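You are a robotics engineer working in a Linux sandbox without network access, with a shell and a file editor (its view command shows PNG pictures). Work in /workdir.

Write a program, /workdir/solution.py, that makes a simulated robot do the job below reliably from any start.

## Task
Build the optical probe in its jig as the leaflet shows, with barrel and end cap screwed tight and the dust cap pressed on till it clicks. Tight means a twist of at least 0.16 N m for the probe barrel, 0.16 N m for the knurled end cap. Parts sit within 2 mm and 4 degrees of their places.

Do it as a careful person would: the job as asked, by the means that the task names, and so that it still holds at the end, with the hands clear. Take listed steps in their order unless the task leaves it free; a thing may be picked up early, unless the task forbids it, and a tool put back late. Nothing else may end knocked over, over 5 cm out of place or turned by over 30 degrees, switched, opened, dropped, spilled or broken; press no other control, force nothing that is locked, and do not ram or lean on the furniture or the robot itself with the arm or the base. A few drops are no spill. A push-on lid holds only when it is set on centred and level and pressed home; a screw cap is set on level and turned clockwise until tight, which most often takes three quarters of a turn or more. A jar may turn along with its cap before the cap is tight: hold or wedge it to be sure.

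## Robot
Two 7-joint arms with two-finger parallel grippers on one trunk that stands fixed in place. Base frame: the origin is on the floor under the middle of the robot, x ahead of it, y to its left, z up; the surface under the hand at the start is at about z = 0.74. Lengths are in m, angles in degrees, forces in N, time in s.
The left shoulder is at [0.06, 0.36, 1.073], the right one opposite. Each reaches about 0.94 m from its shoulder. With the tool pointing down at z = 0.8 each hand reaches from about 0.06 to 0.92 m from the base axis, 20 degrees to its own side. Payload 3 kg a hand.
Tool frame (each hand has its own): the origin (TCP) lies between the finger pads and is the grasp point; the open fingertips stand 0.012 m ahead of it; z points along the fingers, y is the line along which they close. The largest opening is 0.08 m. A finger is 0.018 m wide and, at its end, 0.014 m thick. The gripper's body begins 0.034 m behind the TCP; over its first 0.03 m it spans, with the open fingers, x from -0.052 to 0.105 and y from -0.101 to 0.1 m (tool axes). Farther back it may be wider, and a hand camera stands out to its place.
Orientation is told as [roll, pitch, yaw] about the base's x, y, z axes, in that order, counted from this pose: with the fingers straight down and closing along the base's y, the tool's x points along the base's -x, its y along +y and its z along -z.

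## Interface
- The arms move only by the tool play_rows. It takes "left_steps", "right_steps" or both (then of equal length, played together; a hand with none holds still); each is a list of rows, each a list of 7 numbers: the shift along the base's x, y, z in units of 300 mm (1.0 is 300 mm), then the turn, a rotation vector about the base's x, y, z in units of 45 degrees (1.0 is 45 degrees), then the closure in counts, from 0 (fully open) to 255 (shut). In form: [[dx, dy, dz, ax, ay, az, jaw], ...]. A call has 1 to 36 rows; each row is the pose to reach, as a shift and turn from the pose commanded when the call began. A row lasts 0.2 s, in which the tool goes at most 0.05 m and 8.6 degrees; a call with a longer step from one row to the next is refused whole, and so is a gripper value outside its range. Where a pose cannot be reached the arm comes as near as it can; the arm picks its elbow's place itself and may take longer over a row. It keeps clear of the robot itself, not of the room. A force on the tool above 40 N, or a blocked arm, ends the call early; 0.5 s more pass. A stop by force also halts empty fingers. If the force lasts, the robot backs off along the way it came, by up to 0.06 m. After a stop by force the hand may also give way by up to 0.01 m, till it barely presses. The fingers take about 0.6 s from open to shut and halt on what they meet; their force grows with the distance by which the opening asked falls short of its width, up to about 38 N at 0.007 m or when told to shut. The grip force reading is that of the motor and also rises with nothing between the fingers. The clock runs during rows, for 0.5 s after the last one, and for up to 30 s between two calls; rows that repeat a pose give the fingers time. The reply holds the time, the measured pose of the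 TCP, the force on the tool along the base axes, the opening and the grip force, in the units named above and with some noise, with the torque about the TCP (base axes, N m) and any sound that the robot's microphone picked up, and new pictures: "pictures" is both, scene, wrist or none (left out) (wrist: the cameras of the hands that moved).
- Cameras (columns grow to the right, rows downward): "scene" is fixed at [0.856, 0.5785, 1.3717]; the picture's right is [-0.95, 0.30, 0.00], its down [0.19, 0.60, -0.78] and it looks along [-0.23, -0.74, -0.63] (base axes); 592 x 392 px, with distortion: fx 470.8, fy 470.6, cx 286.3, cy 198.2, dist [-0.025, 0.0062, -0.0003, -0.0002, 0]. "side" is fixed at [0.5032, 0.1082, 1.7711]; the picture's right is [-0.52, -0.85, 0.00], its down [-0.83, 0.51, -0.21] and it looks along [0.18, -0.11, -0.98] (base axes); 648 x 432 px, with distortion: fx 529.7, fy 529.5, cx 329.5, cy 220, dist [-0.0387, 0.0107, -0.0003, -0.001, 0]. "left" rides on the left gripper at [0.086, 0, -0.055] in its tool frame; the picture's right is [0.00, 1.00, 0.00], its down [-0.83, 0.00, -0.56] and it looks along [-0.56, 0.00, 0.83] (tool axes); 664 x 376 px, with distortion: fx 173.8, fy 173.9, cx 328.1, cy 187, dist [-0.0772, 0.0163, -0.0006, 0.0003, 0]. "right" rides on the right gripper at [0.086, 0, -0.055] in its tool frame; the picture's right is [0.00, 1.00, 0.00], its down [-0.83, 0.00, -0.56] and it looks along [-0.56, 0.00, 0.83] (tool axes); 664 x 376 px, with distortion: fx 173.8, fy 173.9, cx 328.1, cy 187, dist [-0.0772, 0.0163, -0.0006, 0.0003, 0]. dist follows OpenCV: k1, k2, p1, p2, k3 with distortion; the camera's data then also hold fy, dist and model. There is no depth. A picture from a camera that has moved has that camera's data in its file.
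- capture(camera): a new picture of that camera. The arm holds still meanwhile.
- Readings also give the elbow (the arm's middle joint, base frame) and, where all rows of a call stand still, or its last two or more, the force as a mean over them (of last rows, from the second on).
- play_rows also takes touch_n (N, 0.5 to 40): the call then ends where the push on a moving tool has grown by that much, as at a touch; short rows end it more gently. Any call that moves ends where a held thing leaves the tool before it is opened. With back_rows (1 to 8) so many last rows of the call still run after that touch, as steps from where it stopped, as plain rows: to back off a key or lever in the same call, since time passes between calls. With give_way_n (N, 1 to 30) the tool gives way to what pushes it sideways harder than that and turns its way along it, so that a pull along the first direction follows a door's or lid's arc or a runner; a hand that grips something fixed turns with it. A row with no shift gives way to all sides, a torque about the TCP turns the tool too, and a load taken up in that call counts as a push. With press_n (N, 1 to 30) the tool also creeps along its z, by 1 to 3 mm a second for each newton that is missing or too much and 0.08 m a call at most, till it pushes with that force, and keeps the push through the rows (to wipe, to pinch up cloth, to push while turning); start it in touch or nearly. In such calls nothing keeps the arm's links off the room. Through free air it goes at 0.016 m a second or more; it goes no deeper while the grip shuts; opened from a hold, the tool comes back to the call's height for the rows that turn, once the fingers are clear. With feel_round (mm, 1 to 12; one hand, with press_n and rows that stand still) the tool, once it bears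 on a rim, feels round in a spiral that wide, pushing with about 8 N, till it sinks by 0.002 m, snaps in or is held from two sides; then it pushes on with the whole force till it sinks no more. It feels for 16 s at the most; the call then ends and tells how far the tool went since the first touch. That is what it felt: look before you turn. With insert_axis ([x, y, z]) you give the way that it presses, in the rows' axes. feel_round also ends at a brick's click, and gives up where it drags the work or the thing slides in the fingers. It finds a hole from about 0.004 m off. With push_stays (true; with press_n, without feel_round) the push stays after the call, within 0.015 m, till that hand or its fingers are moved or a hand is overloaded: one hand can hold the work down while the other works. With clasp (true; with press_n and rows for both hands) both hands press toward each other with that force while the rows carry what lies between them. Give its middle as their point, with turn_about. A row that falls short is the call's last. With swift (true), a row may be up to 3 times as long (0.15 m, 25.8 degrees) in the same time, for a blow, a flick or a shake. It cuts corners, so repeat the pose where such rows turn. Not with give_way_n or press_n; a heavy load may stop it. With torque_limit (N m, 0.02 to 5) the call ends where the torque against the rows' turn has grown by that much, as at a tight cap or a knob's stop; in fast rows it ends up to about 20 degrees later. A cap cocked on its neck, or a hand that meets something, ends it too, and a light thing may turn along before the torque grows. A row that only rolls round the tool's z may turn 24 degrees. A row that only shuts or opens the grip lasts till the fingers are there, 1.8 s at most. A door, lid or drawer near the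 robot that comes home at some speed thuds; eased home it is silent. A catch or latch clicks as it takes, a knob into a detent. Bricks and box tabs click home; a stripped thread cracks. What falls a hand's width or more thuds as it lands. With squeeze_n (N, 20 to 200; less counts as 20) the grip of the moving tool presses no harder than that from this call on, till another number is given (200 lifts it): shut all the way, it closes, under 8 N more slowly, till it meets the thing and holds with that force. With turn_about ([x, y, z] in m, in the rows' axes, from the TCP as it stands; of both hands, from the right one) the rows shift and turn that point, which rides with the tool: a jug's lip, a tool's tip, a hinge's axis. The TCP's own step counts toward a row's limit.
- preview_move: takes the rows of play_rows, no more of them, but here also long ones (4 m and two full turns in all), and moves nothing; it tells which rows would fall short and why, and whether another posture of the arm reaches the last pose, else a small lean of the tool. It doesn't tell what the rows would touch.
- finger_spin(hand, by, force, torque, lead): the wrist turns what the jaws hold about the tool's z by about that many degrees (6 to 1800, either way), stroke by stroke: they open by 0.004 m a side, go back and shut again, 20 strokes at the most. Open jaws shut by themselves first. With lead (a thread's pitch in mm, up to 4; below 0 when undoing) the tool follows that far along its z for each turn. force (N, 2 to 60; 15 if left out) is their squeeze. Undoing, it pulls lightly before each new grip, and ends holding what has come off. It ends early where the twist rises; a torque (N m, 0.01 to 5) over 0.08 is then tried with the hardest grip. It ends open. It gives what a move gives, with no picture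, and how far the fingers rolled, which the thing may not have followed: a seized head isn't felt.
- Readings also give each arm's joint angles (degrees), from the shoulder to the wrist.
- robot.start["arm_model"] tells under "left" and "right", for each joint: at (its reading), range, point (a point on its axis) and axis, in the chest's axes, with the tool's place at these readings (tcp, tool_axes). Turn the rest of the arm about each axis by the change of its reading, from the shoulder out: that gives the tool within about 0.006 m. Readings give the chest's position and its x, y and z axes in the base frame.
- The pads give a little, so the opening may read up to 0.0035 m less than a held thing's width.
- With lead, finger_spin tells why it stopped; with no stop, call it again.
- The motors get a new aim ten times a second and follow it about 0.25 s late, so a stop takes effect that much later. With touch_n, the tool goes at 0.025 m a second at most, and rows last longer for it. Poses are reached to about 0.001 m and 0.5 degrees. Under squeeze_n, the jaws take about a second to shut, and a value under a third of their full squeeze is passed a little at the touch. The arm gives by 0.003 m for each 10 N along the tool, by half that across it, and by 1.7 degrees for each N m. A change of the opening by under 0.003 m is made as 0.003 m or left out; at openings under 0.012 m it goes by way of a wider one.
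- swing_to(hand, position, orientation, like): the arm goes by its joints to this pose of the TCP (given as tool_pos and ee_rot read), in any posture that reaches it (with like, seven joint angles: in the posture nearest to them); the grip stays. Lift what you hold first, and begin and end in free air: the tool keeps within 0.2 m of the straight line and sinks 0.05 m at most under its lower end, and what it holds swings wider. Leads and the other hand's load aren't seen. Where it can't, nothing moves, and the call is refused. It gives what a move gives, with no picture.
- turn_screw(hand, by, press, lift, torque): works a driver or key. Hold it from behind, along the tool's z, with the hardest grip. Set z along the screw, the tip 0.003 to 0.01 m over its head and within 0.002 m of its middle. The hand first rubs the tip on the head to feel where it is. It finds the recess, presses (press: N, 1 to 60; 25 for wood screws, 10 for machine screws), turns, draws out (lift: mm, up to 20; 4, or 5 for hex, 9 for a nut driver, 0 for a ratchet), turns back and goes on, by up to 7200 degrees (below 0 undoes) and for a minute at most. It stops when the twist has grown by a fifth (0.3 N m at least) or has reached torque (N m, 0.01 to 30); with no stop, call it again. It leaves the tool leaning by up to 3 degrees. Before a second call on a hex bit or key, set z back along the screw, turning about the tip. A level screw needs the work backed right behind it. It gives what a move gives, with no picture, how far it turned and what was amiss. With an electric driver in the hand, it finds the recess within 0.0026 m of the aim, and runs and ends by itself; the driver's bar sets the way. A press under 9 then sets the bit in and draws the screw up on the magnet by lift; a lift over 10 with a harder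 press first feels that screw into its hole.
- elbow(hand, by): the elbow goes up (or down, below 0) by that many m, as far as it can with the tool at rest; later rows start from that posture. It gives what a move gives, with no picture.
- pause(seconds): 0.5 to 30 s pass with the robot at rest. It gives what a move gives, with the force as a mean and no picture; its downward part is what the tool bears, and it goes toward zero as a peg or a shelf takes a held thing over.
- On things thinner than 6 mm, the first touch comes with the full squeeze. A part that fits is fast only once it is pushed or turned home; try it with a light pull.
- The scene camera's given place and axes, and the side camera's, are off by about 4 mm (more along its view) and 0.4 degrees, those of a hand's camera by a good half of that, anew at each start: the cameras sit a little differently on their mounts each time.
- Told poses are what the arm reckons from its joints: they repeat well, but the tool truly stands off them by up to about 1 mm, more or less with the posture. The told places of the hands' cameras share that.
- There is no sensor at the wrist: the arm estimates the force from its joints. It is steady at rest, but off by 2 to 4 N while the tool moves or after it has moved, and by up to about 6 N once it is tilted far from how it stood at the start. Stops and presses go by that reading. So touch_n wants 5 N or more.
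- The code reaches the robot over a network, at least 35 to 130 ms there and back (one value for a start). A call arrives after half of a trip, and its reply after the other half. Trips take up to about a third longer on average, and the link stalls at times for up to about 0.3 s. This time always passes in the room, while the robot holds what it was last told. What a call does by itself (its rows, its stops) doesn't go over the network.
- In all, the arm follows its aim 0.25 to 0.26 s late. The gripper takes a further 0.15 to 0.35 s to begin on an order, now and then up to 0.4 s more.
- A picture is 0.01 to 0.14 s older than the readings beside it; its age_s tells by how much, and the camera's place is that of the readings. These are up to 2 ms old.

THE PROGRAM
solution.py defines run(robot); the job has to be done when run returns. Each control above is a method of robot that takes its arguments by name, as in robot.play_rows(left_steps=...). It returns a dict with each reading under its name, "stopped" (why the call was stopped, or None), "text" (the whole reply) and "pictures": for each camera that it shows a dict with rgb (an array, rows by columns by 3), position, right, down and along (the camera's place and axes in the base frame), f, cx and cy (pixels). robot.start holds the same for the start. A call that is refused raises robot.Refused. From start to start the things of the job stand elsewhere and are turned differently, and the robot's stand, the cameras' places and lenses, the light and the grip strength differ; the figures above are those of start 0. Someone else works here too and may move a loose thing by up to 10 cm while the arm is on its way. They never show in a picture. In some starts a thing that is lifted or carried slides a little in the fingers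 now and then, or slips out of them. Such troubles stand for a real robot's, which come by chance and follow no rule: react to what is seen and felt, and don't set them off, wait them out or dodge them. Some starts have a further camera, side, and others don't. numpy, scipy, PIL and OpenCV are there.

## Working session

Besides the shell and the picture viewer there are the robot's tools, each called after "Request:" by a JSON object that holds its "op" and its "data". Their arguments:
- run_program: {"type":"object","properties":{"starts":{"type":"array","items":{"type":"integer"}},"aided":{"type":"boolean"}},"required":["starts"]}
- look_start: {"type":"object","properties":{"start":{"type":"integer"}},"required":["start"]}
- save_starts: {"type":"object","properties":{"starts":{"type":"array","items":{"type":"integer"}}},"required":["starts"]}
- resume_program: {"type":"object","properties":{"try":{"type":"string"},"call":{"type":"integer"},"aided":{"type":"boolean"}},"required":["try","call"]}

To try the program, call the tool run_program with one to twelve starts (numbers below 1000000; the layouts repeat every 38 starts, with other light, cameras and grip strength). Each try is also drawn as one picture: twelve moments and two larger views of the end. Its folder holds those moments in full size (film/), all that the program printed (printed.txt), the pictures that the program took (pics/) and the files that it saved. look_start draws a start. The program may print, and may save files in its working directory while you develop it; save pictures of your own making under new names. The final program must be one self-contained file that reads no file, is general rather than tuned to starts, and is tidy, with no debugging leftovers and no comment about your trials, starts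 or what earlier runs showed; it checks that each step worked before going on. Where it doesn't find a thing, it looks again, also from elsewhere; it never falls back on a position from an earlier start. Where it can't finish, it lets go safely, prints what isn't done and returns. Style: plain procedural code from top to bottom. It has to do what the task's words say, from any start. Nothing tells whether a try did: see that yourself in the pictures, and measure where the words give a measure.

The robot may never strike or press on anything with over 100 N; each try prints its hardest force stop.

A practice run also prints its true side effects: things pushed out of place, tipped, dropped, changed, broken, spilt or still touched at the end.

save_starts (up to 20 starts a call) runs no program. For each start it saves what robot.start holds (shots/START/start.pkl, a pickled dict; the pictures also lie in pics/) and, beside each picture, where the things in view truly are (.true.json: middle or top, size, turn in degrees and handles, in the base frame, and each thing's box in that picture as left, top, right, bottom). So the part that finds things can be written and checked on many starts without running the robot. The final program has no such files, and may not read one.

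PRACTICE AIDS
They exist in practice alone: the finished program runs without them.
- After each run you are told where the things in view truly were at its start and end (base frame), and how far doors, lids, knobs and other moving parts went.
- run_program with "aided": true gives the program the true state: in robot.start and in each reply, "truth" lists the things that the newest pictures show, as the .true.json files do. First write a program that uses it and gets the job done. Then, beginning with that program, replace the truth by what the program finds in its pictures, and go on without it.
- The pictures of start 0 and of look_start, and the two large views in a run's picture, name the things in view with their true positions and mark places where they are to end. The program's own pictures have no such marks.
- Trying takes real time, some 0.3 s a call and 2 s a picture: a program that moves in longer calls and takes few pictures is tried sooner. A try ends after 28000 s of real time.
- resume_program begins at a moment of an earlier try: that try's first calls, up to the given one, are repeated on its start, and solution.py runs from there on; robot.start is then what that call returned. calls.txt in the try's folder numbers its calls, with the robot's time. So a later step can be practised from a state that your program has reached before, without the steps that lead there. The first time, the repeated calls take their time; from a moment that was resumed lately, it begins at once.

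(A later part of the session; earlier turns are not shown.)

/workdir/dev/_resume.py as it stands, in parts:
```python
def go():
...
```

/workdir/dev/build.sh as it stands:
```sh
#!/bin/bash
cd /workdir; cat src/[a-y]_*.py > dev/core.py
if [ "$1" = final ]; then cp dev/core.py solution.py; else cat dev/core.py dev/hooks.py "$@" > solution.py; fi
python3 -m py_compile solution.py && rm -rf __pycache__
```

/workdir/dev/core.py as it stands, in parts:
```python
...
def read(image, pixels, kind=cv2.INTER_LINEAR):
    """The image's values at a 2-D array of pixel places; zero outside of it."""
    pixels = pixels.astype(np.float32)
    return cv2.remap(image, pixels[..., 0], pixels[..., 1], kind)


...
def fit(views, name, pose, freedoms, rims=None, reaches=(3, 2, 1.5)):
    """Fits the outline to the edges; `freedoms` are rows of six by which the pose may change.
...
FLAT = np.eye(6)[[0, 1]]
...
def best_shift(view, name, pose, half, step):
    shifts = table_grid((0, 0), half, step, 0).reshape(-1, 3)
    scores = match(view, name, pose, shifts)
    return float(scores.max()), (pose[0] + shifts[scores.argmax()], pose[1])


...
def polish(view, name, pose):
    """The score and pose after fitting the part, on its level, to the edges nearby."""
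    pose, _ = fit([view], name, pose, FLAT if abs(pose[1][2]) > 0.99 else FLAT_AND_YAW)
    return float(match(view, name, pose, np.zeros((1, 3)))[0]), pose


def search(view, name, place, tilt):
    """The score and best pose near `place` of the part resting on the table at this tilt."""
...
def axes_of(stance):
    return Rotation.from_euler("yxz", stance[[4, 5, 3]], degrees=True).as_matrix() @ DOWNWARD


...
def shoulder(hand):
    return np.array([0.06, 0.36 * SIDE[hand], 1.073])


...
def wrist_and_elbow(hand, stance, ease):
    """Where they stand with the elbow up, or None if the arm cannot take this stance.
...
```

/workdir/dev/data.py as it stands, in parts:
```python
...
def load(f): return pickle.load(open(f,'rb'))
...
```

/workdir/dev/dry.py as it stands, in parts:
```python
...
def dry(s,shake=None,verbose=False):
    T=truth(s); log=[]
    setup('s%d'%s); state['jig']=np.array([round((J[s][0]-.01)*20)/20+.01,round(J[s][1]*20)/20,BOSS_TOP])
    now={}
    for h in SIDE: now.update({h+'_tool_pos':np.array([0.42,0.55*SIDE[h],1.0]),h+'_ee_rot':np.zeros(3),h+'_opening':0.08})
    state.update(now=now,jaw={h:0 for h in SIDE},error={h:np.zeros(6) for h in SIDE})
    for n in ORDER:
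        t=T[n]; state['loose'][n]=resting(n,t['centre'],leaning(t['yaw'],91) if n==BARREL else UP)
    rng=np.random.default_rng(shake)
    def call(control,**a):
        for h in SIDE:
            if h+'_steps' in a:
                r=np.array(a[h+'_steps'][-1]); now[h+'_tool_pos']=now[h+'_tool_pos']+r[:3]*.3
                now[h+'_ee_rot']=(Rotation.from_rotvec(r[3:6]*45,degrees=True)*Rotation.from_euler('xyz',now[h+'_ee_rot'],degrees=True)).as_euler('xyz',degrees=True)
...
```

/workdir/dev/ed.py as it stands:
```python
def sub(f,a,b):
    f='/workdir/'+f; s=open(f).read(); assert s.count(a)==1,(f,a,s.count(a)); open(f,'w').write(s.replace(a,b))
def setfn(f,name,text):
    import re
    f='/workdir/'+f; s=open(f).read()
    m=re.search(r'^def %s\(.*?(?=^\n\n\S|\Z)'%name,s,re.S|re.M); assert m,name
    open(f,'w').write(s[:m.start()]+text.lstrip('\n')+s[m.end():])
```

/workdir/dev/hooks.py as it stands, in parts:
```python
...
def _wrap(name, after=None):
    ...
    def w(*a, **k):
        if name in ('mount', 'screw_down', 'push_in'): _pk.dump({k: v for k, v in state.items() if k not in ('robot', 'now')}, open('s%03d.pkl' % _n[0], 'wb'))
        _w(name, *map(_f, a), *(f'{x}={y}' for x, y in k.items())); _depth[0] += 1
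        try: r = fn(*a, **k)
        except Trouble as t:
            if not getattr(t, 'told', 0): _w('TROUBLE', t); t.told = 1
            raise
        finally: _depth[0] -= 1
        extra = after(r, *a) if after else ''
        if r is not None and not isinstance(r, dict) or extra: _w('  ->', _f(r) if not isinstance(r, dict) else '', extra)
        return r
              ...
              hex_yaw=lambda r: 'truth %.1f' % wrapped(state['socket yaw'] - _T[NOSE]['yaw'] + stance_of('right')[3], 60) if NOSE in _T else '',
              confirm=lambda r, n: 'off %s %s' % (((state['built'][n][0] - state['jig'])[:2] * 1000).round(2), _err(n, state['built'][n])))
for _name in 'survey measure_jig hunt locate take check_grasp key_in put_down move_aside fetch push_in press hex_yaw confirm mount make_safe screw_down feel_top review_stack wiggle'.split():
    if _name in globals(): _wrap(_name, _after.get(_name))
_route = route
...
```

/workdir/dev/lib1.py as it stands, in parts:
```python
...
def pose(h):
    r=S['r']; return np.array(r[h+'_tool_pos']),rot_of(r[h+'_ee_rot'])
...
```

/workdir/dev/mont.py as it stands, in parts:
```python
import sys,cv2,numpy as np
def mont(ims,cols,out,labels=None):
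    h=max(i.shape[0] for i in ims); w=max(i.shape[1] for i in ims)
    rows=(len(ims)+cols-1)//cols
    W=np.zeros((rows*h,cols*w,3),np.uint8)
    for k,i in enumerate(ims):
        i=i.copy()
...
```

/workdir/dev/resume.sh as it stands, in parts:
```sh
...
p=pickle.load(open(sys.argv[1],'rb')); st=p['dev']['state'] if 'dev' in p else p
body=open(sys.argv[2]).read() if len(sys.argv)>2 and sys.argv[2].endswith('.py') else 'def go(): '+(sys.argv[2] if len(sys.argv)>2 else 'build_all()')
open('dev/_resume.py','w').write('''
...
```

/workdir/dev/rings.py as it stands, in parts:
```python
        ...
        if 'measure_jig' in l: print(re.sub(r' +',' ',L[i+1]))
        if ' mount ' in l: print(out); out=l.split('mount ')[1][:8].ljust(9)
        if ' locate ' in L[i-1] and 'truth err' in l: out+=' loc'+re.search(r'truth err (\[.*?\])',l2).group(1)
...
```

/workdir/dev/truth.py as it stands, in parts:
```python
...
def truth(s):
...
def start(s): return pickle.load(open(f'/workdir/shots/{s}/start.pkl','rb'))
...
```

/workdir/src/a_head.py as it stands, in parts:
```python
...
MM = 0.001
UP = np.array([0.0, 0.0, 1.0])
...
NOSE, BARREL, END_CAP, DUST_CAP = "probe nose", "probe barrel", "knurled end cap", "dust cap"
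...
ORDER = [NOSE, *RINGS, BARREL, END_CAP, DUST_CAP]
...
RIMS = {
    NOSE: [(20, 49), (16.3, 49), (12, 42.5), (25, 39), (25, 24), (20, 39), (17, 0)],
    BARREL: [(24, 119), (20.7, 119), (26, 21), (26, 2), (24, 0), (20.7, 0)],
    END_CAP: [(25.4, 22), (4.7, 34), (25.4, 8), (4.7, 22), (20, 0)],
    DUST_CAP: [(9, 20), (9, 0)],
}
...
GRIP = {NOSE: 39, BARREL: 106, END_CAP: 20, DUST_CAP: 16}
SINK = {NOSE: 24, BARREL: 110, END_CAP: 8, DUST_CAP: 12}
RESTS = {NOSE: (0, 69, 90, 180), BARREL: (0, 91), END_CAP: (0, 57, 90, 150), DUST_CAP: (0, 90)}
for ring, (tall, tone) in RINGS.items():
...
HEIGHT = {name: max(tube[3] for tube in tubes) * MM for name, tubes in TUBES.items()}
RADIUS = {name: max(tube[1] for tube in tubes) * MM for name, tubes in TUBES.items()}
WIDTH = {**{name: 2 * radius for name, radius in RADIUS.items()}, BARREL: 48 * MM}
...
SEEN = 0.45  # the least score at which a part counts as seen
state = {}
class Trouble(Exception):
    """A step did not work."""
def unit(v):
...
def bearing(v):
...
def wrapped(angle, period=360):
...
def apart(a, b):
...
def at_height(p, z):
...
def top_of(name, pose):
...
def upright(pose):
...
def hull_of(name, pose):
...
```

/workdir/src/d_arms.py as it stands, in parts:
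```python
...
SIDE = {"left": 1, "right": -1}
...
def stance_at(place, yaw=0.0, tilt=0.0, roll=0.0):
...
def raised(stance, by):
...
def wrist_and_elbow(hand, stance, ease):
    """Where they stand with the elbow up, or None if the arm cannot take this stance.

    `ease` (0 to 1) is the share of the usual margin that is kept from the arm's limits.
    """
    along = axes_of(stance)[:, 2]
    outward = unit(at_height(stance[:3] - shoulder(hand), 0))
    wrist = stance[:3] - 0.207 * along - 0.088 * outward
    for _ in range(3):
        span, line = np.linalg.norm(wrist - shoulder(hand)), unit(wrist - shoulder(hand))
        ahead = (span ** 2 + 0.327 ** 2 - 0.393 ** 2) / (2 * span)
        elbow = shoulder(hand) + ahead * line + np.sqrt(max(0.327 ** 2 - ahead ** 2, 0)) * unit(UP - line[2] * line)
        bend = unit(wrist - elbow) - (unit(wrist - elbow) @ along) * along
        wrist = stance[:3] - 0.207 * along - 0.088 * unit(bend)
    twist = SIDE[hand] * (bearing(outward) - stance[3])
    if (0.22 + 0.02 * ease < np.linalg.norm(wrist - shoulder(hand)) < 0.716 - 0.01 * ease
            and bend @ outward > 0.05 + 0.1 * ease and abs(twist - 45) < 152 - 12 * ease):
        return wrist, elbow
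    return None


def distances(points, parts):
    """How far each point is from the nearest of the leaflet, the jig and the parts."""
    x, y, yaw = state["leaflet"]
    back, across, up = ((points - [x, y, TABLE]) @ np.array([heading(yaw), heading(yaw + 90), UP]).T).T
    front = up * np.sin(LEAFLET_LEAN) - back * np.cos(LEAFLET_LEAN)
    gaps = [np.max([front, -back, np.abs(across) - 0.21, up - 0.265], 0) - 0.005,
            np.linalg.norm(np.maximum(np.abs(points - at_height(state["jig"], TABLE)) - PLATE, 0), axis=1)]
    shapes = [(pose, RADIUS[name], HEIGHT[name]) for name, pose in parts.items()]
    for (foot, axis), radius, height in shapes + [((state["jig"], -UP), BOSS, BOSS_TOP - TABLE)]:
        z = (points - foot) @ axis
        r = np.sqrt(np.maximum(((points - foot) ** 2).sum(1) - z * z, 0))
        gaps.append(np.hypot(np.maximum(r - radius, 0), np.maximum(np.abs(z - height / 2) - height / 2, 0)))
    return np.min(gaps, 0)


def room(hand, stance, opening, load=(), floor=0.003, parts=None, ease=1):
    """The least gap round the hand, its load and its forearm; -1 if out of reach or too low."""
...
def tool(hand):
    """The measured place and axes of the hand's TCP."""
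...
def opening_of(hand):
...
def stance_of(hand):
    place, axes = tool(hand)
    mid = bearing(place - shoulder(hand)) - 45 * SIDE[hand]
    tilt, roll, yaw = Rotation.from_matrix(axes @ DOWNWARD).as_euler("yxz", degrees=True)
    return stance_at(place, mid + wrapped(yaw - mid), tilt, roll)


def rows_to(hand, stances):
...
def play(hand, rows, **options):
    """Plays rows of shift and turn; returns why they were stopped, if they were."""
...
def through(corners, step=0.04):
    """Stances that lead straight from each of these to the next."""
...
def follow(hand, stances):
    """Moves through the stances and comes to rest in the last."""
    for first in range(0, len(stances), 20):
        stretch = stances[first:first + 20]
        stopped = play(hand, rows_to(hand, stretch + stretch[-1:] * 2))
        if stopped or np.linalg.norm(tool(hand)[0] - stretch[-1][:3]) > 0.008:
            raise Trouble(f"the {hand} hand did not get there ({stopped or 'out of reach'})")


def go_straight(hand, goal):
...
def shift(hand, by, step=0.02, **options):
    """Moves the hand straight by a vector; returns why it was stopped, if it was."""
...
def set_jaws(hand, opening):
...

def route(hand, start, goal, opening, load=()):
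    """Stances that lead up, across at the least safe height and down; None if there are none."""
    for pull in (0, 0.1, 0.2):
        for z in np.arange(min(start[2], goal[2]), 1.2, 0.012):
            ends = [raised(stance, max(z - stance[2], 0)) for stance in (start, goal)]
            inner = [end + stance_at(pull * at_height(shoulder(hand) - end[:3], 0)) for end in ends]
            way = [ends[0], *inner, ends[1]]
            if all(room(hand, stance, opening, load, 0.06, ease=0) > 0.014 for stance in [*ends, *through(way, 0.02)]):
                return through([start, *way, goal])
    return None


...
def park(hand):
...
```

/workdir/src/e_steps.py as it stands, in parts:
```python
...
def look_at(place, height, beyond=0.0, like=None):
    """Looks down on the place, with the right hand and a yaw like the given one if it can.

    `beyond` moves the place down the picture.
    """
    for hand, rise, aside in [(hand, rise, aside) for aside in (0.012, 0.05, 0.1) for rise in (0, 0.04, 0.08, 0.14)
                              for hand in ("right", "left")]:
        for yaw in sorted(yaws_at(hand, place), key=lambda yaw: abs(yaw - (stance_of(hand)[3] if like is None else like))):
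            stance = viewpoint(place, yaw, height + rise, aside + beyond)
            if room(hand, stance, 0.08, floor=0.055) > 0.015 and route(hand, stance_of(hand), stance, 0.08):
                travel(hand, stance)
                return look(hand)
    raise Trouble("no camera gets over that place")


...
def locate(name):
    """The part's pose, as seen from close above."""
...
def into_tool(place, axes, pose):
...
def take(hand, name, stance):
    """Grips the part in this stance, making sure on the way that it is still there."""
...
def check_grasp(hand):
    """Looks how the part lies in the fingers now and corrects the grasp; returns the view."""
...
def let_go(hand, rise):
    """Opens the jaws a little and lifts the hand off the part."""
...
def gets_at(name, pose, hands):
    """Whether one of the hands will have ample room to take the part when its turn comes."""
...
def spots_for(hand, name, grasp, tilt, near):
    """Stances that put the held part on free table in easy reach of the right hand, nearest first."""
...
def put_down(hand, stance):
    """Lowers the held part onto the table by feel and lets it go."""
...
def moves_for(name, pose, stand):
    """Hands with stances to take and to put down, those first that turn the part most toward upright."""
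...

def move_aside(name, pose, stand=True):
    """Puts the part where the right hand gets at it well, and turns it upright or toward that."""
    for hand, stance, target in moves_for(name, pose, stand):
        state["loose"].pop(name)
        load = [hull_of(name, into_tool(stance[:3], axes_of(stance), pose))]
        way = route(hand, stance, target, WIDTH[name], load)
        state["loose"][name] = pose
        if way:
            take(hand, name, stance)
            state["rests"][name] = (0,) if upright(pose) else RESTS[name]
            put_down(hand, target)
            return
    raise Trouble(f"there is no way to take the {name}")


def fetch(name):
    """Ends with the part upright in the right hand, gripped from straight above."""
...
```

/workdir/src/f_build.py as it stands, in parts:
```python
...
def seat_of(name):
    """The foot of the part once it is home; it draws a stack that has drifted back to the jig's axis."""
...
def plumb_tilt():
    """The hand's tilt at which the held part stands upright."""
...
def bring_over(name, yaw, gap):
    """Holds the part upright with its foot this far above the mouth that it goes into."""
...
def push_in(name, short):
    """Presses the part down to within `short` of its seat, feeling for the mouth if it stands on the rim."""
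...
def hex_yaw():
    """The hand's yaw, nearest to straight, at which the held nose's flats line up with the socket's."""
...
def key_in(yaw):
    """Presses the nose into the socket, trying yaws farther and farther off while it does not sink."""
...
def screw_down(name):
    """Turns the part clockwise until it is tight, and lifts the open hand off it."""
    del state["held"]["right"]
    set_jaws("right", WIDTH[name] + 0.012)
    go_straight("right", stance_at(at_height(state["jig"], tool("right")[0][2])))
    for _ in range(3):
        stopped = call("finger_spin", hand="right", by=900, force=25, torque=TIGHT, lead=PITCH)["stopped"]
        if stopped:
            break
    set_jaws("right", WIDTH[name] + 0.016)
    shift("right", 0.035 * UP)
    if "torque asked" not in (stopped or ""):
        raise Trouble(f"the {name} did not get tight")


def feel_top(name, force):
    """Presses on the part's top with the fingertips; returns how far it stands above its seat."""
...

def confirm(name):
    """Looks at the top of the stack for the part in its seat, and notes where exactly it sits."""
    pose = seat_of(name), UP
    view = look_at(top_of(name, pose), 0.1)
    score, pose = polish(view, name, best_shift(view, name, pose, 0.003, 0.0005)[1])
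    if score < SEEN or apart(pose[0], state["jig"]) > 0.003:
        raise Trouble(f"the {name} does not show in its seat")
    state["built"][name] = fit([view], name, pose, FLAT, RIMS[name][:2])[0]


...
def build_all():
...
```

Request:
{"op": "resume_program", "data": {"try": "016_start54", "call": 187}}

```text
start 54: the program ran to its end; ended at 341 s after 70 calls; force stops 0; side effects: none; picture: runs/019_start54/film.png
truly, at the start (base frame, m): probe nose middle [0.498, 0.112, 0.764], turned 93.0 degrees; blue lens cell middle [0.688, 0.104, 0.751], turned 5.0 degrees; spacer tube middle [0.747, 0.001, 0.753], turned 103.0 degrees; red aperture stop middle [0.724, -0.196, 0.749], turned 80.0 degrees; green lens cell middle [0.62, -0.214, 0.75], turned -11.0 degrees; black baffle ring middle [0.647, -0.362, 0.749], turned 9.0 degrees; purple filter cell middle [0.58, 0.031, 0.749], turned 13.0 degrees; pressure ring middle [0.482, -0.466, 0.749], turned 71.0 degrees; probe barrel middle [0.477, 0.214, 0.765], turned -11.0 degrees; knurled end cap middle [0.721, -0.305, 0.757], turned -13.0 degrees; dust cap middle [0.747, -0.106, 0.75], turned 16.0 degrees; probe leaflet middle [0.901, -0.158, 0.873], turned -88.0 degrees
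truly, at the end (base frame, m): probe nose middle [0.61, -0.1, 0.776], turned 30.0 degrees; blue lens cell middle [0.61, -0.1, 0.806], turned 44.0 degrees; spacer tube middle [0.61, -0.099, 0.824], turned 91.0 degrees; red aperture stop middle [0.61, -0.099, 0.84], turned 66.0 degrees; green lens cell middle [0.61, -0.099, 0.853], turned -56.0 degrees; black baffle ring middle [0.611, -0.1, 0.867], turned 10.0 degrees; purple filter cell middle [0.611, -0.1, 0.879], turned 37.0 degrees; pressure ring middle [0.482, -0.466, 0.749], turned 71.0 degrees; probe barrel middle [0.477, 0.214, 0.765], turned -11.0 degrees; knurled end cap middle [0.721, -0.305, 0.757], turned -13.0 degrees; dust cap middle [0.747, -0.106, 0.75], turned 16.0 degrees
```

```bash
cd /workdir && d=$(ls -d runs/* | tail -1); head -2 $d/log.txt | cut -c1-700; tail -n +2 $d/log.txt | cut -c13- | awk '{k=$0; sub(/^[^]]*\] [0-9]+/,"",k); gsub(/[0-9.]+/,"N",k); c[k]++; if(c[k]<=12 && c[k]>=1 && (k !~ /^ *all/ || c[k]<2)) print $0} END{for(k in c) print c[k], substr(k,1,80)}' | cut -c1-330
```

```text
  329.2   1  [0.5516 -0.1872 0.846 34.37 -20 0] 3 {'stopped': None, 'every row is in reach': '', 'pictures': {}} every row is in reach
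  329.2   2  [0.76 0.1185 0.846 64.35 -30 0] 6  every row is in reach
 [0.76 0.1185 0.846 64.35 -30 0] 6  every row is in reach
 [0.5902 0.0302 0.846 -8.647 -51 0] 6  every row is in reach
 [0.5825 -0.1913 0.846 17.9 61 0] 3  every row is in reach
 [0.7028 0.0948 0.846 65.28 -51 0] 6  every row is in reach
 [0.5859 -0.1683 0.846 35.02 -20 0] 3  every row is in reach
 [0.6646 -0.0607 0.846 -63.67 61 0] 4  every row is in reach
 [0.7253 -0.0648 0.846 -66.07 40 0] 4  every row is in reach
 [0.4119 -0.4975 0.766 158.7 -20 0] 8  every row is in reach
 [0.4327 -0.417 0.846 -23.7 76 0] 4  every row is in reach
 [0.6138 -0.452 0.846 170.6 -20 0] 8  every row is in reach
 [0.5432 0.2077 0.846 184.6 76 0] 9  right hand would fall short: row 9 (row 9: joint 2, 6 at its end (1 is at the shoulder); short by 0.001 m and 6.0 degrees; another posture of the arm reaches the last pose)
 [0.4678 0.0834 0.846 197.4 -51 0] 10  right hand would fall short: row 9, 10 (row 9: joint 2, 7 at its end (1 is at the shoulder); short by 0.011 m and 58.0 degrees; another posture of the arm reaches the last pose)
 [0.6181 -0.0716 0.846 -2.671 40 0] 4  every row is in reach
 [0.6589 -0.4471 0.846 36.72 61 0] 4  every row is in reach
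 [0.5367 -0.2754 0.766 190.1 -20 0] 10  right hand would fall short: row 9, 10 (row 9: joint 2, 7 at its end (1 is at the shoulder); short by 0.003 m and 20.0 degrees; another posture of the arm reaches the last pose)
 [0.4553 -0.1936 0.766 202.8 0 0] 10  right hand would fall short: row 9, 10 (row 9: joint 7 at its end (1 is at the shoulder); short by 0.001 m and 14.0 degrees; another posture of the arm reaches the last pose)
 [0.6797 -0.2953 0.766 186 -20 0] 10  right hand would fall short: row 10 (row 10: joint 2, 7 at its end (1 is at the shoulder); short by 0.005 m and 27.0 degrees; another posture of the arm reaches the last pose)
 [0.6252 -0.2785 0.846 188.2 0 0] 9  right hand would fall short: row 9 (row 9: joint 7 at its end (1 is at the shoulder); short by 0.001 m and 16.0 degrees; another posture of the arm reaches the last pose)
 [0.6788 -0.0776 0.846 204.5 -20 0] 9  right hand would fall short: row 8, 9 (row 8: joint 7 at its end (1 is at the shoulder); short by 0.006 m and 46.0 degrees; another posture of the arm reaches the last pose)
2   right hand would fall short: row N, N (row N: joint N at its end (N is at the 
62   every row is in reach
1   right hand would fall short: row N (row N: joint N at its end (N is at the sho
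2   right hand would fall short: row N (row N: joint N, N at its end (N is at the 
2   right hand would fall short: row N, N (row N: joint N, N at its end (N is at t
```

```bash
cd /workdir && python3 - <<'E'
import pickle,numpy as np
s=pickle.load(open('shots/0/start.pkl','rb'))
for h in ('left','right'):
    m=s['arm_model'][h]; print(h,{k:v for k,v in m.items() if k!='joints'} if isinstance(m,dict) else '')
    for j in m['joints']: print('  ',j)
E
d=$(ls -d runs/* | tail -1); python3 - <<E
import re,sys; sys.path.insert(0,'dev')
from data import *
rows=[]
for l in open('$d/log.txt'):
    st=np.array([float(x) for x in re.search(r'\[(.*?)\]',l).group(1).split()]); w,e=wrist_and_elbow('right',st,0); ax=axes_of(st)
    b=unit(st[:3]-0.207*ax[:,2]-w); tw0=-(bearing(st[:3]-shoulder('right'))-st[3])
    tw=np.degrees(np.arctan2(-(b@ax[:,1]),-(b@ax[:,0]))); tw=tw0+wrapped(tw-tw0)
    m=re.search(r'joint ([0-9, ]+) at.*and ([0-9.]+) deg',l)
    rows.append((tw,tw0,st[4],m.groups() if m else ''))
for r in sorted(rows):
    if r[0]>125 or r[0]<-75 or r[3]: print('%.0f %.0f tilt %.0f %s'%r,end=' | ')
E
```

```text
left {'at': [15.71, -4.28, 4.97, 122.53, 0.42, 61.75, 20.46], 'range': [[-164.0, 164.0], [-99.0, 99.0], [-164.0, 164.0], [6.0, 174.0], [-164.0, 164.0], [-33.0, 179.0], [-209.0, 119.0]], 'point': [[0.06, 0.36, 0.0], [0.06, 0.36, 0.0], [0.0373, 0.3664, 0.3151], [0.1142, 0.3373, 0.3213], [0.4675, 0.2048, 0.2121], [0.4675, 0.2048, 0.2121], [0.5499, 0.1741, 0.1051]], 'axis': [[0.0, 0.0, -1.0], [0.2707, 0.9627, 0.0], [0.0719, -0.0202, -0.9972], [0.3529, 0.9356, 0.0065], [-0.8252, 0.308, 0.4734], [0.3496, 0.9369, 0.0], [0.0001, 0.0, 1.0]], 'slides': [False, False, False, False, False, False, False], 'tcp': [0.5499, 0.1741, 0.0051], 'tool_axes': [[-1.0, 0.0001, 0.0001], [0.0001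, 1.0, 0.0], [-0.0001, 0.0, -1.0]]}
-159 -60 tilt -71  | -138 -45 tilt -71  | -131 -90 tilt -51  | -124 -90 tilt -30  | -122 -90 tilt -30  | -122 -90 tilt -20  | -121 -90 tilt -20  | -120 -45 tilt -51  | -117 -45 tilt -51  | -101 -90 tilt -20  | -100 -30 tilt -51  | -90 -90 tilt 0  | -90 -90 tilt 0  | -90 -90 tilt 0  | -90 -90 tilt 0  | -90 -90 tilt 0  | -90 -90 tilt 0  | -79 -60 tilt -30  | 46 135 tilt 76 ('2, 6', '6.0') | 134 60 tilt -51  | 135 135 tilt 0  | 156 150 tilt -51 ('2, 7', '58.0') | 180 180 tilt 0 ('7', '14.0') | 180 180 tilt -20 ('7', '46.0') | 180 180 tilt 0 ('7', '16.0') | 180 180 tilt -51  | 180 180 tilt -20  | 180 180 tilt -20 ('2, 7', '20.0') | 180 180 tilt -20  | 180 180 tilt -20 ('2, 7', '27.0') | Traceback (most recent call last):
  File "<stdin>", line 5, in <module>
KeyError: 'joints'
```

```bash
cd /workdir && python3 - <<'E'
import pickle,numpy as np
for k in (0,5):
  s=pickle.load(open('shots/%d/start.pkl'%k,'rb'))
  m=s['arm_model']['right']; print(m['range'],m['at']); print(s['chest position'], m['point'][0])
print(m)
E
```

```text
[[-164.0, 164.0], [-99.0, 99.0], [-164.0, 164.0], [6.0, 174.0], [-164.0, 164.0], [-33.0, 179.0], [-209.0, 119.0]] [5.35, 5.37, 3.38, 121.39, -0.37, 53.28, 9.0]
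[-0.0001, 0.0001, 1.0731] [0.06, -0.36, 0.0]
[[-164.0, 164.0], [-99.0, 99.0], [-164.0, 164.0], [6.0, 174.0], [-164.0, 164.0], [-33.0, 179.0], [-209.0, 119.0]] [10.1, -11.21, 6.62, 139.74, 1.64, 51.41, 15.58]
[-0.0001, -0.0002, 1.073] [0.06, -0.36, 0.0]
{'at': [10.1, -11.21, 6.62, 139.74, 1.64, 51.41, 15.58], 'range': [[-164.0, 164.0], [-99.0, 99.0], [-164.0, 164.0], [6.0, 174.0], [-164.0, 164.0], [-33.0, 179.0], [-209.0, 119.0]], 'point': [[0.06, -0.36, 0.0], [0.06, -0.36, 0.0], [-0.0005, -0.3708, 0.31], [0.077, -0.3473, 0.3259], [0.4151, -0.2507, 0.1508], [0.4151, -0.2507, 0.1508], [0.4998, -0.2271, 0.0438]], 'axis': [[0.0, 0.0, 1.0], [-0.1753, 0.9845, 0.0], [-0.1913, -0.0341, 0.9809], [-0.2854, 0.9581, -0.0224], [0.7529, 0.2097, -0.6238], [-0.2683, 0.9633, 0.0], [0.0, 0.0, -1.0]], 'slides': [False, False, False, False, False, False, False], 'tcp': [0.4998, -0.2271, -0.0562], 'tool_axes': [[-1.0, 0.0004, 0.0], [0.0004, 1.0, 0.0], [0.0, 0.0, -1.0]]}
```

```bash
cd /workdir && python3 - <<'E'
import sys,re; sys.path.insert(0,'dev')
from ed import *
sub('src/d_arms.py','''    along = axes_of(stance)[:, 2]
''','''    back, across, along = axes_of(stance).T
''')
sub('src/d_arms.py','''    twist = SIDE[hand] * (bearing(outward) - stance[3])
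''','''    level = bearing(outward) - stance[3]
    twist = SIDE[hand] * (level + wrapped(bearing([-bend @ back, bend @ across]) - level))
''')
sub('src/d_arms.py','''    shapes = [(pose, RADIUS[name], HEIGHT[name]) for name, pose in parts.items()]
''','''    low, high = points.min(0) - 0.15, points.max(0) + 0.15
    shapes = [(pose, RADIUS[name], HEIGHT[name]) for name, pose in parts.items() if ((pose[0] > low) & (pose[0] < high)).all()]
''')
sub('src/d_arms.py','points.min(0) - 0.15, points.max(0) + 0.15','points.min(0) - 0.2, points.max(0) + 0.2')
E
dev/build.sh; cat > dev/dryall.sh <<'E'
#!/bin/bash
cd /workdir; export OMP_NUM_THREADS=1 OPENBLAS_NUM_THREADS=1
python3 dev/dry.py $(seq -s, 0 2 37) $1 2>&1 | uniq > /tmp/a.txt & python3 dev/dry.py $(seq -s, 1 2 37) $1 2>&1 | uniq > /tmp/b.txt; wait
cat /tmp/a.txt /tmp/b.txt | sed 's/probe //g' > /tmp/dry.txt; grep -c . /tmp/dry.txt; grep -E "FAIL|Error" /tmp/dry.txt | cut -c1-400; grep -v "^[0-9]" /tmp/dry.txt | sort | uniq -c
E
chmod +x dev/dryall.sh; time dev/dryall.sh
```

```text
39
6 [ 0.76 -0.1 ] 17s blue len:l8/-10>(0.57 0.04 -2/-10 0) red aper:r-3/-20>(0.75 -0.29 -54/-20 0) green le:l3/0>(0.51 0.16 6/0 0) ba:l128/40 FAIL at barrel: there is no free way for the left hand [ 0.42 -0.55  1.    0.    0.    0.  ]
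8 [ 0.71 -0.15] 21s purple f:r-3/-20>(0.63 0.04 215/-20 0) dust cap:r-7/0>(0.51 -0.17 -7/0 0) no:l3/0>(0.57 0.10 3/0 0) green le:l1/0>(0.57 0.10 3/0 0) ba:r-140/40 FAIL at barrel: there is no free way for the right hand [  0.79   -0.259   0.767 220.     40.     -0.   ]
      1 there is no way to take the green lens cell
real	6m53.112s
user	13m9.101s
sys	0m0.432s
```

```bash
cd /workdir && python3 - <<'E'
import sys,re; sys.path.insert(0,'dev')
from ed import *
sub('src/d_arms.py','''    mid = bearing(place - shoulder(hand)) - 45 * SIDE[hand]
''','')
sub('src/d_arms.py','mid + wrapped(yaw - mid)','state["yaw"][hand] + wrapped(yaw - state["yaw"][hand])')
sub('src/d_arms.py','''        stopped = play(hand, rows_to(hand, stretch + stretch[-1:] * 2))
''','''        state["yaw"][hand] = stretch[len(stretch) // 2][3]
        stopped = play(hand, rows_to(hand, stretch + stretch[-1:] * 2))
''')
sub('src/d_arms.py','def route(hand, start, goal, opening, load=()):','def route(hand, start, goal, opening, load=(), ease=0):')
sub('src/d_arms.py','0.06, ease=0) > 0.014 for stance in [*ends, *through(way, 0.02)]):','0.06, ease=ease) > 0.014 + 0.006 * ease\n                   for stance in [*ends, *through(way, 0.02)]):')
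sub('src/e_steps.py','route(hand, stance, target, WIDTH[name], load)','route(hand, stance, target, WIDTH[name], load, 0.5)')
sub('src/e_steps.py','route(hand, stance_of(hand), stance, 0.08)','route(hand, stance_of(hand), stance, 0.08)')
sub('dev/hooks.py','def route(hand, start, goal, opening, load=()):\n    r = _route(hand, start, goal, opening, load)','def route(hand, start, goal, opening, load=(), ease=0):\n    r = _route(hand, start, goal, opening, load, ease)')
sub('dev/dry.py',"state.update(now=now,","state.update(now=now,yaw={h:0 for h in SIDE},")
s=open('src/f_build.py').read()
s=s[:s.index('def confirm(name):')]+'''def seen_in_seat(name, view, proud=0.0):
    """The part's pose if the view from above shows it in its seat, or as much higher."""
    score, pose = polish(view, name, best_shift(view, name, (seat_of(name) + proud * UP, UP), 0.003, 0.0005)[1])
    if score > SEEN and apart(pose[0], state["jig"]) < 0.004:
        return fit([view], name, pose, FLAT, RIMS[name][:2])[0]
    return None


def look_at_seat(name):
    return look_at(top_of(name, (seat_of(name), UP)), 0.1, like=0)


def insert(name):
    """Fetches the part, sets it into or over the one before, and lets it go."""
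    fetch(name)
    if name == NOSE:
        key_in(hex_yaw())
    else:
        bring_over(name, 0, 0.012)
        check_grasp("right")
        bring_over(name, 0, 0.004)
        push_in(name, 0.003 + LOOSE.get(name, 0))
    let_go("right", 0.03)


def finish(name):
    """Screws or presses the part home, and checks that by feel and by sight."""
    if name in (BARREL, END_CAP):
        screw_down(name)
    proud = feel_top(name, 28 if name == DUST_CAP else 8)
    if abs(proud) > 0.0018:
        raise Trouble(f"the {name} is not home")
    pose = seen_in_seat(name, look_at_seat(name))
    if pose is None:
        raise Trouble(f"the {name} does not show in its seat")
    state["built"][name] = pose


def clear_round_jig(name):
    """Moves the later parts aside that the growing stack would put out of reach."""
    for later in ORDER[ORDER.index(name) + 1:]:
        if later in state["loose"] and not gets_at(later, state["loose"][later], SIDE) and can_move(later):
            move_aside(later, locate(later), stand=False)


def make_safe():
    """Frees the hands after a step went wrong: a held part goes back on the table."""
    for hand in SIDE:
        if hand in state["held"]:
            tilt = plumb_tilt() if abs(plumb_tilt() - stance_of(hand)[4]) < 45 else stance_of(hand)[4]
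            target = next(spots_for(hand, state["held"][hand], state["grasp"], tilt, stance_of(hand)), None)
            if target is None:
                raise Trouble(f"there is no free spot for the {state['held'][hand]}")
            put_down(hand, target)
        elif room(hand, stance_of(hand), opening_of(hand), floor=0.04, ease=0) < 0.02:
            set_jaws(hand, max(opening_of(hand) + 0.012, 0.06))
            shift(hand, 0.04 * UP)


def review_stack(name):
    """Looks whether the stack still stands; returns whether the part has ended up on it."""
    view = look_at_seat(name)
    if name not in state["loose"] and any(seen_in_seat(name, view, proud) for proud in (0, LOOSE.get(name, 0))):
        return True
    for below in reversed(list(state["built"])):
        if seen_in_seat(below, look_at_seat(below)):
            break
        del state["built"][below]
        state["last"][below], state["rests"][below] = state["jig"], RESTS[below]
    return False


def build():
    """Mounts the parts in their order; after a trouble it takes stock and tries again."""
    troubles, troubled = {name: 0 for name in ORDER}, False
    while len(state["built"]) < len(ORDER) and max(troubles.values()) < 6:
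        name = ORDER[len(state["built"])]
        try:
            if troubled:
                make_safe()
            if not (troubled and review_stack(name)):
                name = ORDER[len(state["built"])]
                clear_round_jig(name)
                insert(name)
            finish(name)
            troubled = False
        except Trouble as trouble:
            print(f"While mounting the {name}: {trouble}.")
            troubles[name] += 1
            troubled = True


def run(robot):
    state.update(robot=robot, now=dict(robot.start), held={}, built={}, loose={}, last={},
                 jaw={hand: 0 for hand in SIDE}, yaw={hand: 0 for hand in SIDE},
                 error={hand: np.zeros(6) for hand in SIDE},
                 rests={name: (91,) if name == BARREL else (0,) for name in ORDER})
    for step in (survey, measure_jig, build):
        try:
            step()
        except Trouble as trouble:
            print(f"Stopped: {trouble}.")
            break
    for hand in SIDE:
        try:
            make_safe()
            park(hand)
        except Trouble as trouble:
            print(f"The {hand} hand is not parked: {trouble}.")
    missing = [name for name in ORDER if name not in state["built"]]
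    print("Not done: " + ", ".join(missing) + "." if missing else "The probe is built.")
'''
open('src/f_build.py','w').write(s)
sub('src/f_build.py','''    del state["held"]["right"]
    set_jaws("right", WIDTH[name] + 0.012)
    go_straight("right", stance_at(at_height(state["jig"], tool("right")[0][2])))
''','''    grip = stance_at(at_height(state["jig"], seat_of(name)[2] + LOOSE[name] + GRIP[name] * MM))
    set_jaws("right", WIDTH[name] + 0.016)
    go_straight("right", raised(grip, 0.03))
    if shift("right", -0.03 * UP, 0.005, touch_n=9):
        raise Trouble(f"the hand met something beside the {name}")
''')
sub('src/a_head.py','RESTS = {NOSE','LOOSE = {BARREL: 4.5 * MM, END_CAP: 4.5 * MM, DUST_CAP: 5 * MM}  # how high they stand before they are driven home\nRESTS = {NOSE')
setfn('src/e_steps.py','move_aside','''
def plan_move(name, pose, stand):
    """The first of the moves for which there is a free way, or None."""
    for hand, stance, target in moves_for(name, pose, stand):
        load = [hull_of(name, into_tool(stance[:3], axes_of(stance), pose))]
        state["loose"].pop(name)
        way = route(hand, stance, target, WIDTH[name], load, 0.5)
        state["loose"][name] = pose
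        if way:
            return hand, stance, target
    return None


def move_aside(name, pose, stand=True):
    """Puts the part where the right hand gets at it well, and turns it upright or toward that."""
    plan = plan_move(name, pose, stand)
    if plan is None:
        raise Trouble(f"there is no way to take the {name}")
    hand, stance, target = plan
    take(hand, name, stance)
    state["rests"][name] = (0,) if upright(pose) else RESTS[name]
    put_down(hand, target)
''')
sub('src/f_build.py','''        if later in state["loose"] and not gets_at(later, state["loose"][later], SIDE) and can_move(later):
''','''        pose = state["loose"].get(later)
        if pose and not gets_at(later, pose, SIDE) and plan_move(later, pose, False):
''')
sub('dev/hooks.py',"hex_yaw confirm mount make_safe","hex_yaw insert finish make_safe")
sub('dev/hooks.py',"confirm=lambda r, n:","finish=lambda r, n:")
sub('dev/hooks.py',"('mount', 'screw_down', 'push_in')","('insert', 'finish', 'make_safe', 'push_in')")
sub('dev/rings.py',"if ' mount ' in l: print(out); out=l.split('mount ')","if ' insert ' in l: print(out); out=l.split('insert ')")
sub('dev/resume.sh',"build_all()')","build()')")
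E
dev/build.sh; python3 dev/dry.py 6,8 | cut -c1-300
```

```text
6 [ 0.76 -0.1 ] 16s blue len:l8/-10>(0.57 0.04 -2/-10 0) red aper:r-3/-20>(0.75 -0.29 -54/-20 0) green le:l3/0>(0.51 0.16 6/0 0) probe ba:l128/40>(0.63 0.04 -119/-51 0)
8 [ 0.71 -0.15] 28s purple f:r-3/-20>(0.63 0.04 215/-20 0) dust cap:r-7/0>(0.51 -0.17 -7/0 0) probe no:l3/0>(0.57 0.10 3/0 0) green le:l1/0>(0.57 0.10 3/0 0) probe ba:r40/-20>(0.75 -0.35 -89/71 0)
```

Request:
{"op": "run_program", "data": {"starts": [0,1,3,6,14,29], "aided": true}}

```text
start 0: the program ran to its end; ended at 856 s after 425 calls; force stops 0; side effects: none; picture: runs/020_start0/film.png
truly, at the start (base frame, m): probe nose middle [0.626, 0.003, 0.764], turned 94.0 degrees; blue lens cell middle [0.827, -0.381, 0.751], turned 55.0 degrees; spacer tube middle [0.816, -0.105, 0.753], turned -174.0 degrees; red aperture stop middle [0.713, -0.354, 0.749], turned -59.0 degrees; green lens cell middle [0.509, -0.051, 0.75], turned 134.0 degrees; black baffle ring middle [0.767, -0.229, 0.749], turned -65.0 degrees; purple filter cell middle [0.74, 0.138, 0.749], turned -39.0 degrees; pressure ring middle [0.533, -0.205, 0.749], turned 61.0 degrees; probe barrel middle [0.755, -0.005, 0.765], turned -48.0 degrees; knurled end cap middle [0.698, -0.495, 0.757], turned 1.0 degrees; dust cap middle [0.575, -0.272, 0.75], turned 178.0 degrees
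truly, at the end (base frame, m): probe nose middle [0.71, -0.1, 0.776], turned 90.0 degrees; blue lens cell middle [0.71, -0.1, 0.806], turned 55.0 degrees; spacer tube middle [0.71, -0.1, 0.824], turned -166.0 degrees; red aperture stop middle [0.71, -0.1, 0.84], turned -59.0 degrees; green lens cell middle [0.71, -0.1, 0.853], turned 130.0 degrees; black baffle ring middle [0.71, -0.1, 0.867], turned -60.0 degrees; purple filter cell middle [0.71, -0.1, 0.879], turned -30.0 degrees; pressure ring middle [0.71, -0.1, 0.892], turned 56.0 degrees; probe barrel middle [0.71, -0.1, 0.85], turned -48.0 degrees; knurled end cap middle [0.71, -0.1, 0.919], turned -5.0 degrees; dust cap middle [0.71, -0.1, 0.934], turned -176.0 degrees
The probe is built.

start 1: the program ran to its end; ended at 830 s after 426 calls; force stops 0; side effects: none; picture: runs/020_start1/film.png
truly, at the start (base frame, m): probe nose middle [0.559, 0.138, 0.764], turned -132.0 degrees; blue lens cell middle [0.504, -0.147, 0.751], turned -53.0 degrees; spacer tube middle [0.649, 0.04, 0.753], turned 88.0 degrees; red aperture stop middle [0.699, -0.189, 0.749], turned -96.0 degrees; green lens cell middle [0.713, -0.006, 0.75], turned -7.0 degrees; black baffle ring middle [0.487, -0.388, 0.749], turned 68.0 degrees; purple filter cell middle [0.413, -0.135, 0.749], turned 162.0 degrees; pressure ring middle [0.694, -0.317, 0.749], turned 83.0 degrees; probe barrel middle [0.812, 0.173, 0.765], turned 149.0 degrees; knurled end cap middle [0.532, -0.312, 0.757], turned 85.0 degrees; dust cap middle [0.706, -0.124, 0.75], turned -132.0 degrees
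truly, at the end (base frame, m): probe nose middle [0.61, -0.1, 0.776], turned -150.0 degrees; blue lens cell middle [0.61, -0.1, 0.806], turned -46.0 degrees; spacer tube middle [0.61, -0.1, 0.824], turned 83.0 degrees; red aperture stop middle [0.61, -0.1, 0.84], turned -96.0 degrees; green lens cell middle [0.61, -0.1, 0.853], turned -6.0 degrees; black baffle ring middle [0.61, -0.101, 0.867], turned 68.0 degrees; purple filter cell middle [0.61, -0.1, 0.879], turned 160.0 degrees; probe barrel middle [0.61, -0.1, 0.85], turned 68.0 degrees; knurled end cap middle [0.61, -0.1, 0.919], turned 82.0 degrees; dust cap middle [0.61, -0.1, 0.935], turned -122.0 degrees
While mounting the black baffle ring: the black baffle ring is no longer where it was.
The probe is built.

start 3: the program ran to its end; ended at 1118 s after 555 calls; force stops 0; side effects: none; picture: runs/020_start3/film.png
truly, at the start (base frame, m): probe nose middle [0.619, 0.273, 0.764], turned 106.0 degrees; blue lens cell middle [0.817, -0.118, 0.751], turned 128.0 degrees; spacer tube middle [0.79, 0.154, 0.753], turned 81.0 degrees; red aperture stop middle [0.735, -0.211, 0.749], turned 69.0 degrees; green lens cell middle [0.828, 0.311, 0.75], turned 104.0 degrees; black baffle ring middle [0.794, -0.414, 0.749], turned 112.0 degrees; purple filter cell middle [0.667, 0.062, 0.749], turned 135.0 degrees; pressure ring middle [0.731, -0.483, 0.749], turned 32.0 degrees; probe barrel middle [0.776, 0.021, 0.765], turned -44.0 degrees; knurled end cap middle [0.526, -0.108, 0.757], turned 148.0 degrees; dust cap middle [0.678, -0.26, 0.75], turned 37.0 degrees
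truly, at the end (base frame, m): probe nose middle [0.71, -0.1, 0.776], turned 90.0 degrees; blue lens cell middle [0.71, -0.1, 0.806], turned 126.0 degrees; spacer tube middle [0.71, -0.1, 0.824], turned 96.0 degrees; red aperture stop middle [0.71, -0.1, 0.84], turned 117.0 degrees; green lens cell middle [0.709, -0.1, 0.853], turned 105.0 degrees; black baffle ring middle [0.71, -0.1, 0.867], turned 115.0 degrees; purple filter cell middle [0.71, -0.1, 0.879], turned 131.0 degrees; pressure ring middle [0.71, -0.1, 0.892], turned 28.0 degrees; probe barrel middle [0.71, -0.1, 0.85], turned -134.0 degrees; knurled end cap middle [0.71, -0.1, 0.919], turned 147.0 degrees; dust cap middle [0.71, -0.1, 0.934], turned 43.0 degrees
While mounting the probe nose: the probe nose slipped out of the fingers.
While mounting the spacer tube: the spacer tube is no longer where it was.
While mounting the green lens cell: the green lens cell slipped out of the fingers.
While mounting the probe barrel: the probe barrel slipped out of the fingers.
The probe is built.

start 6: the program ran to its end; ended at 939 s after 443 calls; force stops 0; side effects: none; picture: runs/020_start6/film.png
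truly, at the start (base frame, m): probe nose middle [0.599, -0.12, 0.764], turned 110.0 degrees; blue lens cell middle [0.799, 0.059, 0.751], turned 56.0 degrees; spacer tube middle [0.706, 0.071, 0.753], turned 20.0 degrees; red aperture stop middle [0.869, -0.193, 0.749], turned 130.0 degrees; green lens cell middle [0.71, 0.223, 0.75], turned -154.0 degrees; black baffle ring middle [0.828, -0.448, 0.749], turned 34.0 degrees; purple filter cell middle [0.582, 0.129, 0.749], turned 173.0 degrees; pressure ring middle [0.642, -0.008, 0.749], turned 69.0 degrees; probe barrel middle [0.829, 0.191, 0.765], turned 128.0 degrees; knurled end cap middle [0.729, -0.373, 0.757], turned -9.0 degrees; dust cap middle [0.587, -0.311, 0.75], turned -65.0 degrees
truly, at the end (base frame, m): probe nose middle [0.76, -0.1, 0.776], turned 90.0 degrees; blue lens cell middle [0.76, -0.099, 0.806], turned 55.0 degrees; spacer tube middle [0.76, -0.099, 0.824], turned 18.0 degrees; red aperture stop middle [0.76, -0.099, 0.84], turned 108.0 degrees; green lens cell middle [0.76, -0.099, 0.853], turned -154.0 degrees; black baffle ring middle [0.76, -0.1, 0.867], turned 43.0 degrees; purple filter cell middle [0.76, -0.1, 0.879], turned 177.0 degrees; pressure ring middle [0.76, -0.1, 0.892], turned 71.0 degrees; probe barrel middle [0.76, -0.1, 0.85], turned 56.0 degrees; knurled end cap middle [0.76, -0.1, 0.919], turned -7.0 degrees; dust cap middle [0.76, -0.1, 0.934], turned -70.0 degrees
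While mounting the probe nose: the blue lens cell is no longer where it was.
The probe is built.

start 14: the program ran to its end; ended at 319 s after 137 calls; force stops 0; side effects: none; picture: runs/020_start14/film.png
truly, at the start (base frame, m): probe nose middle [0.796, 0.195, 0.764], turned -131.0 degrees; blue lens cell middle [0.713, -0.218, 0.751], turned -91.0 degrees; spacer tube middle [0.588, 0.022, 0.753], turned -145.0 degrees; red aperture stop middle [0.847, -0.289, 0.749], turned -114.0 degrees; green lens cell middle [0.78, 0.002, 0.75], turned 18.0 degrees; black baffle ring middle [0.886, -0.446, 0.749], turned -81.0 degrees; purple filter cell middle [0.652, -0.132, 0.749], turned 89.0 degrees; pressure ring middle [0.577, -0.329, 0.749], turned 16.0 degrees; probe barrel middle [0.863, -0.144, 0.765], turned 103.0 degrees; knurled end cap middle [0.648, -0.455, 0.757], turned -77.0 degrees; dust cap middle [0.64, -0.348, 0.75], turned 40.0 degrees
truly, at the end (base frame, m): probe nose middle [0.796, 0.195, 0.764], turned -131.0 degrees; blue lens cell middle [0.713, -0.218, 0.751], turned -91.0 degrees; spacer tube middle [0.639, -0.003, 0.753], turned -151.0 degrees; red aperture stop middle [0.749, -0.29, 0.749], turned -159.0 degrees; green lens cell middle [0.569, -0.048, 0.75], turned 20.0 degrees; black baffle ring middle [0.751, -0.442, 0.749], turned 39.0 degrees; purple filter cell middle [0.652, -0.132, 0.749], turned 89.0 degrees; pressure ring middle [0.577, -0.329, 0.749], turned 16.0 degrees; probe barrel middle [0.863, -0.144, 0.765], turned 103.0 degrees; knurled end cap middle [0.648, -0.455, 0.757], turned -77.0 degrees; dust cap middle [0.64, -0.348, 0.75], turned 40.0 degrees
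While mounting the probe nose: the probe nose is no longer where it was.
While mounting the probe nose: the probe nose is no longer where it was.
While mounting the probe nose: the probe nose is no longer where it was.
While mounting the probe nose: the probe nose is no longer where it was.
While mounting the probe nose: the probe nose is no longer where it was.
While mounting the probe nose: the probe nose is no longer where it was.
Not done: probe nose, blue lens cell, spacer tube, red aperture stop, green lens cell, black baffle ring, purple filter cell, pressure ring, probe barrel, knurled end cap, dust cap.

start 29: the program ran to its end; ended at 990 s after 389 calls; force stops 0; side effects: none; picture: runs/020_start29/film.png
truly, at the start (base frame, m): probe nose middle [0.55, -0.102, 0.764], turned -44.0 degrees; blue lens cell middle [0.547, -0.248, 0.751], turned 61.0 degrees; spacer tube middle [0.722, 0.125, 0.753], turned 112.0 degrees; red aperture stop middle [0.687, -0.323, 0.749], turned 22.0 degrees; green lens cell middle [0.509, 0.259, 0.75], turned -123.0 degrees; black baffle ring middle [0.489, -0.316, 0.749], turned -106.0 degrees; purple filter cell middle [0.445, 0.079, 0.749], turned -9.0 degrees; pressure ring middle [0.785, -0.221, 0.749], turned 57.0 degrees; probe barrel middle [0.731, -0.125, 0.765], turned -87.0 degrees; knurled end cap middle [0.739, -0.483, 0.757], turned -114.0 degrees; dust cap middle [0.816, -0.057, 0.75], turned -4.0 degrees; probe leaflet middle [0.973, -0.1, 0.873], turned -90.0 degrees
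truly, at the end (base frame, m): probe nose middle [0.485, -0.075, 0.763], turned -42.0 degrees; blue lens cell middle [0.547, -0.248, 0.751], turned 61.0 degrees; spacer tube middle [0.722, 0.125, 0.753], turned 112.0 degrees; red aperture stop middle [0.687, -0.323, 0.749], turned 22.0 degrees; green lens cell middle [0.509, 0.259, 0.75], turned -123.0 degrees; black baffle ring middle [0.489, -0.316, 0.749], turned -106.0 degrees; purple filter cell middle [0.445, 0.079, 0.749], turned -9.0 degrees; pressure ring middle [0.785, -0.221, 0.749], turned 57.0 degrees; probe barrel middle [0.73, -0.125, 0.765], turned -135.0 degrees; knurled end cap middle [0.739, -0.483, 0.757], turned -114.0 degrees; dust cap middle [0.632, 0.04, 0.75], turned -6.0 degrees
While mounting the probe nose: the probe barrel could not be made out.
While mounting the probe nose: the probe nose did not go in.
While mounting the probe nose: the left hand did not get there (stopped in row 10 (left hand): the arm was blocked; the commanded pose is now the measured one).
While mounting the probe nose: the probe barrel could not be made out.
While mounting the probe nose: the left hand did not get there (stopped in row 5 (left hand): the arm was blocked; the commanded pose is now the measured one).
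While mounting the probe nose: the left hand did not get there (stopped in row 2 (left hand): the arm was blocked; the commanded pose is now the measured one).
The left hand is not parked: the left hand did not get there (stopped in row 2 (left hand): the arm was blocked (forearm on something outside); the commanded pose is now the measured one).
Not done: probe nose, blue lens cell, spacer tube, red aperture stop, green lens cell, black baffle ring, purple filter cell, pressure ring, probe barrel, knurled end cap, dust cap.
```

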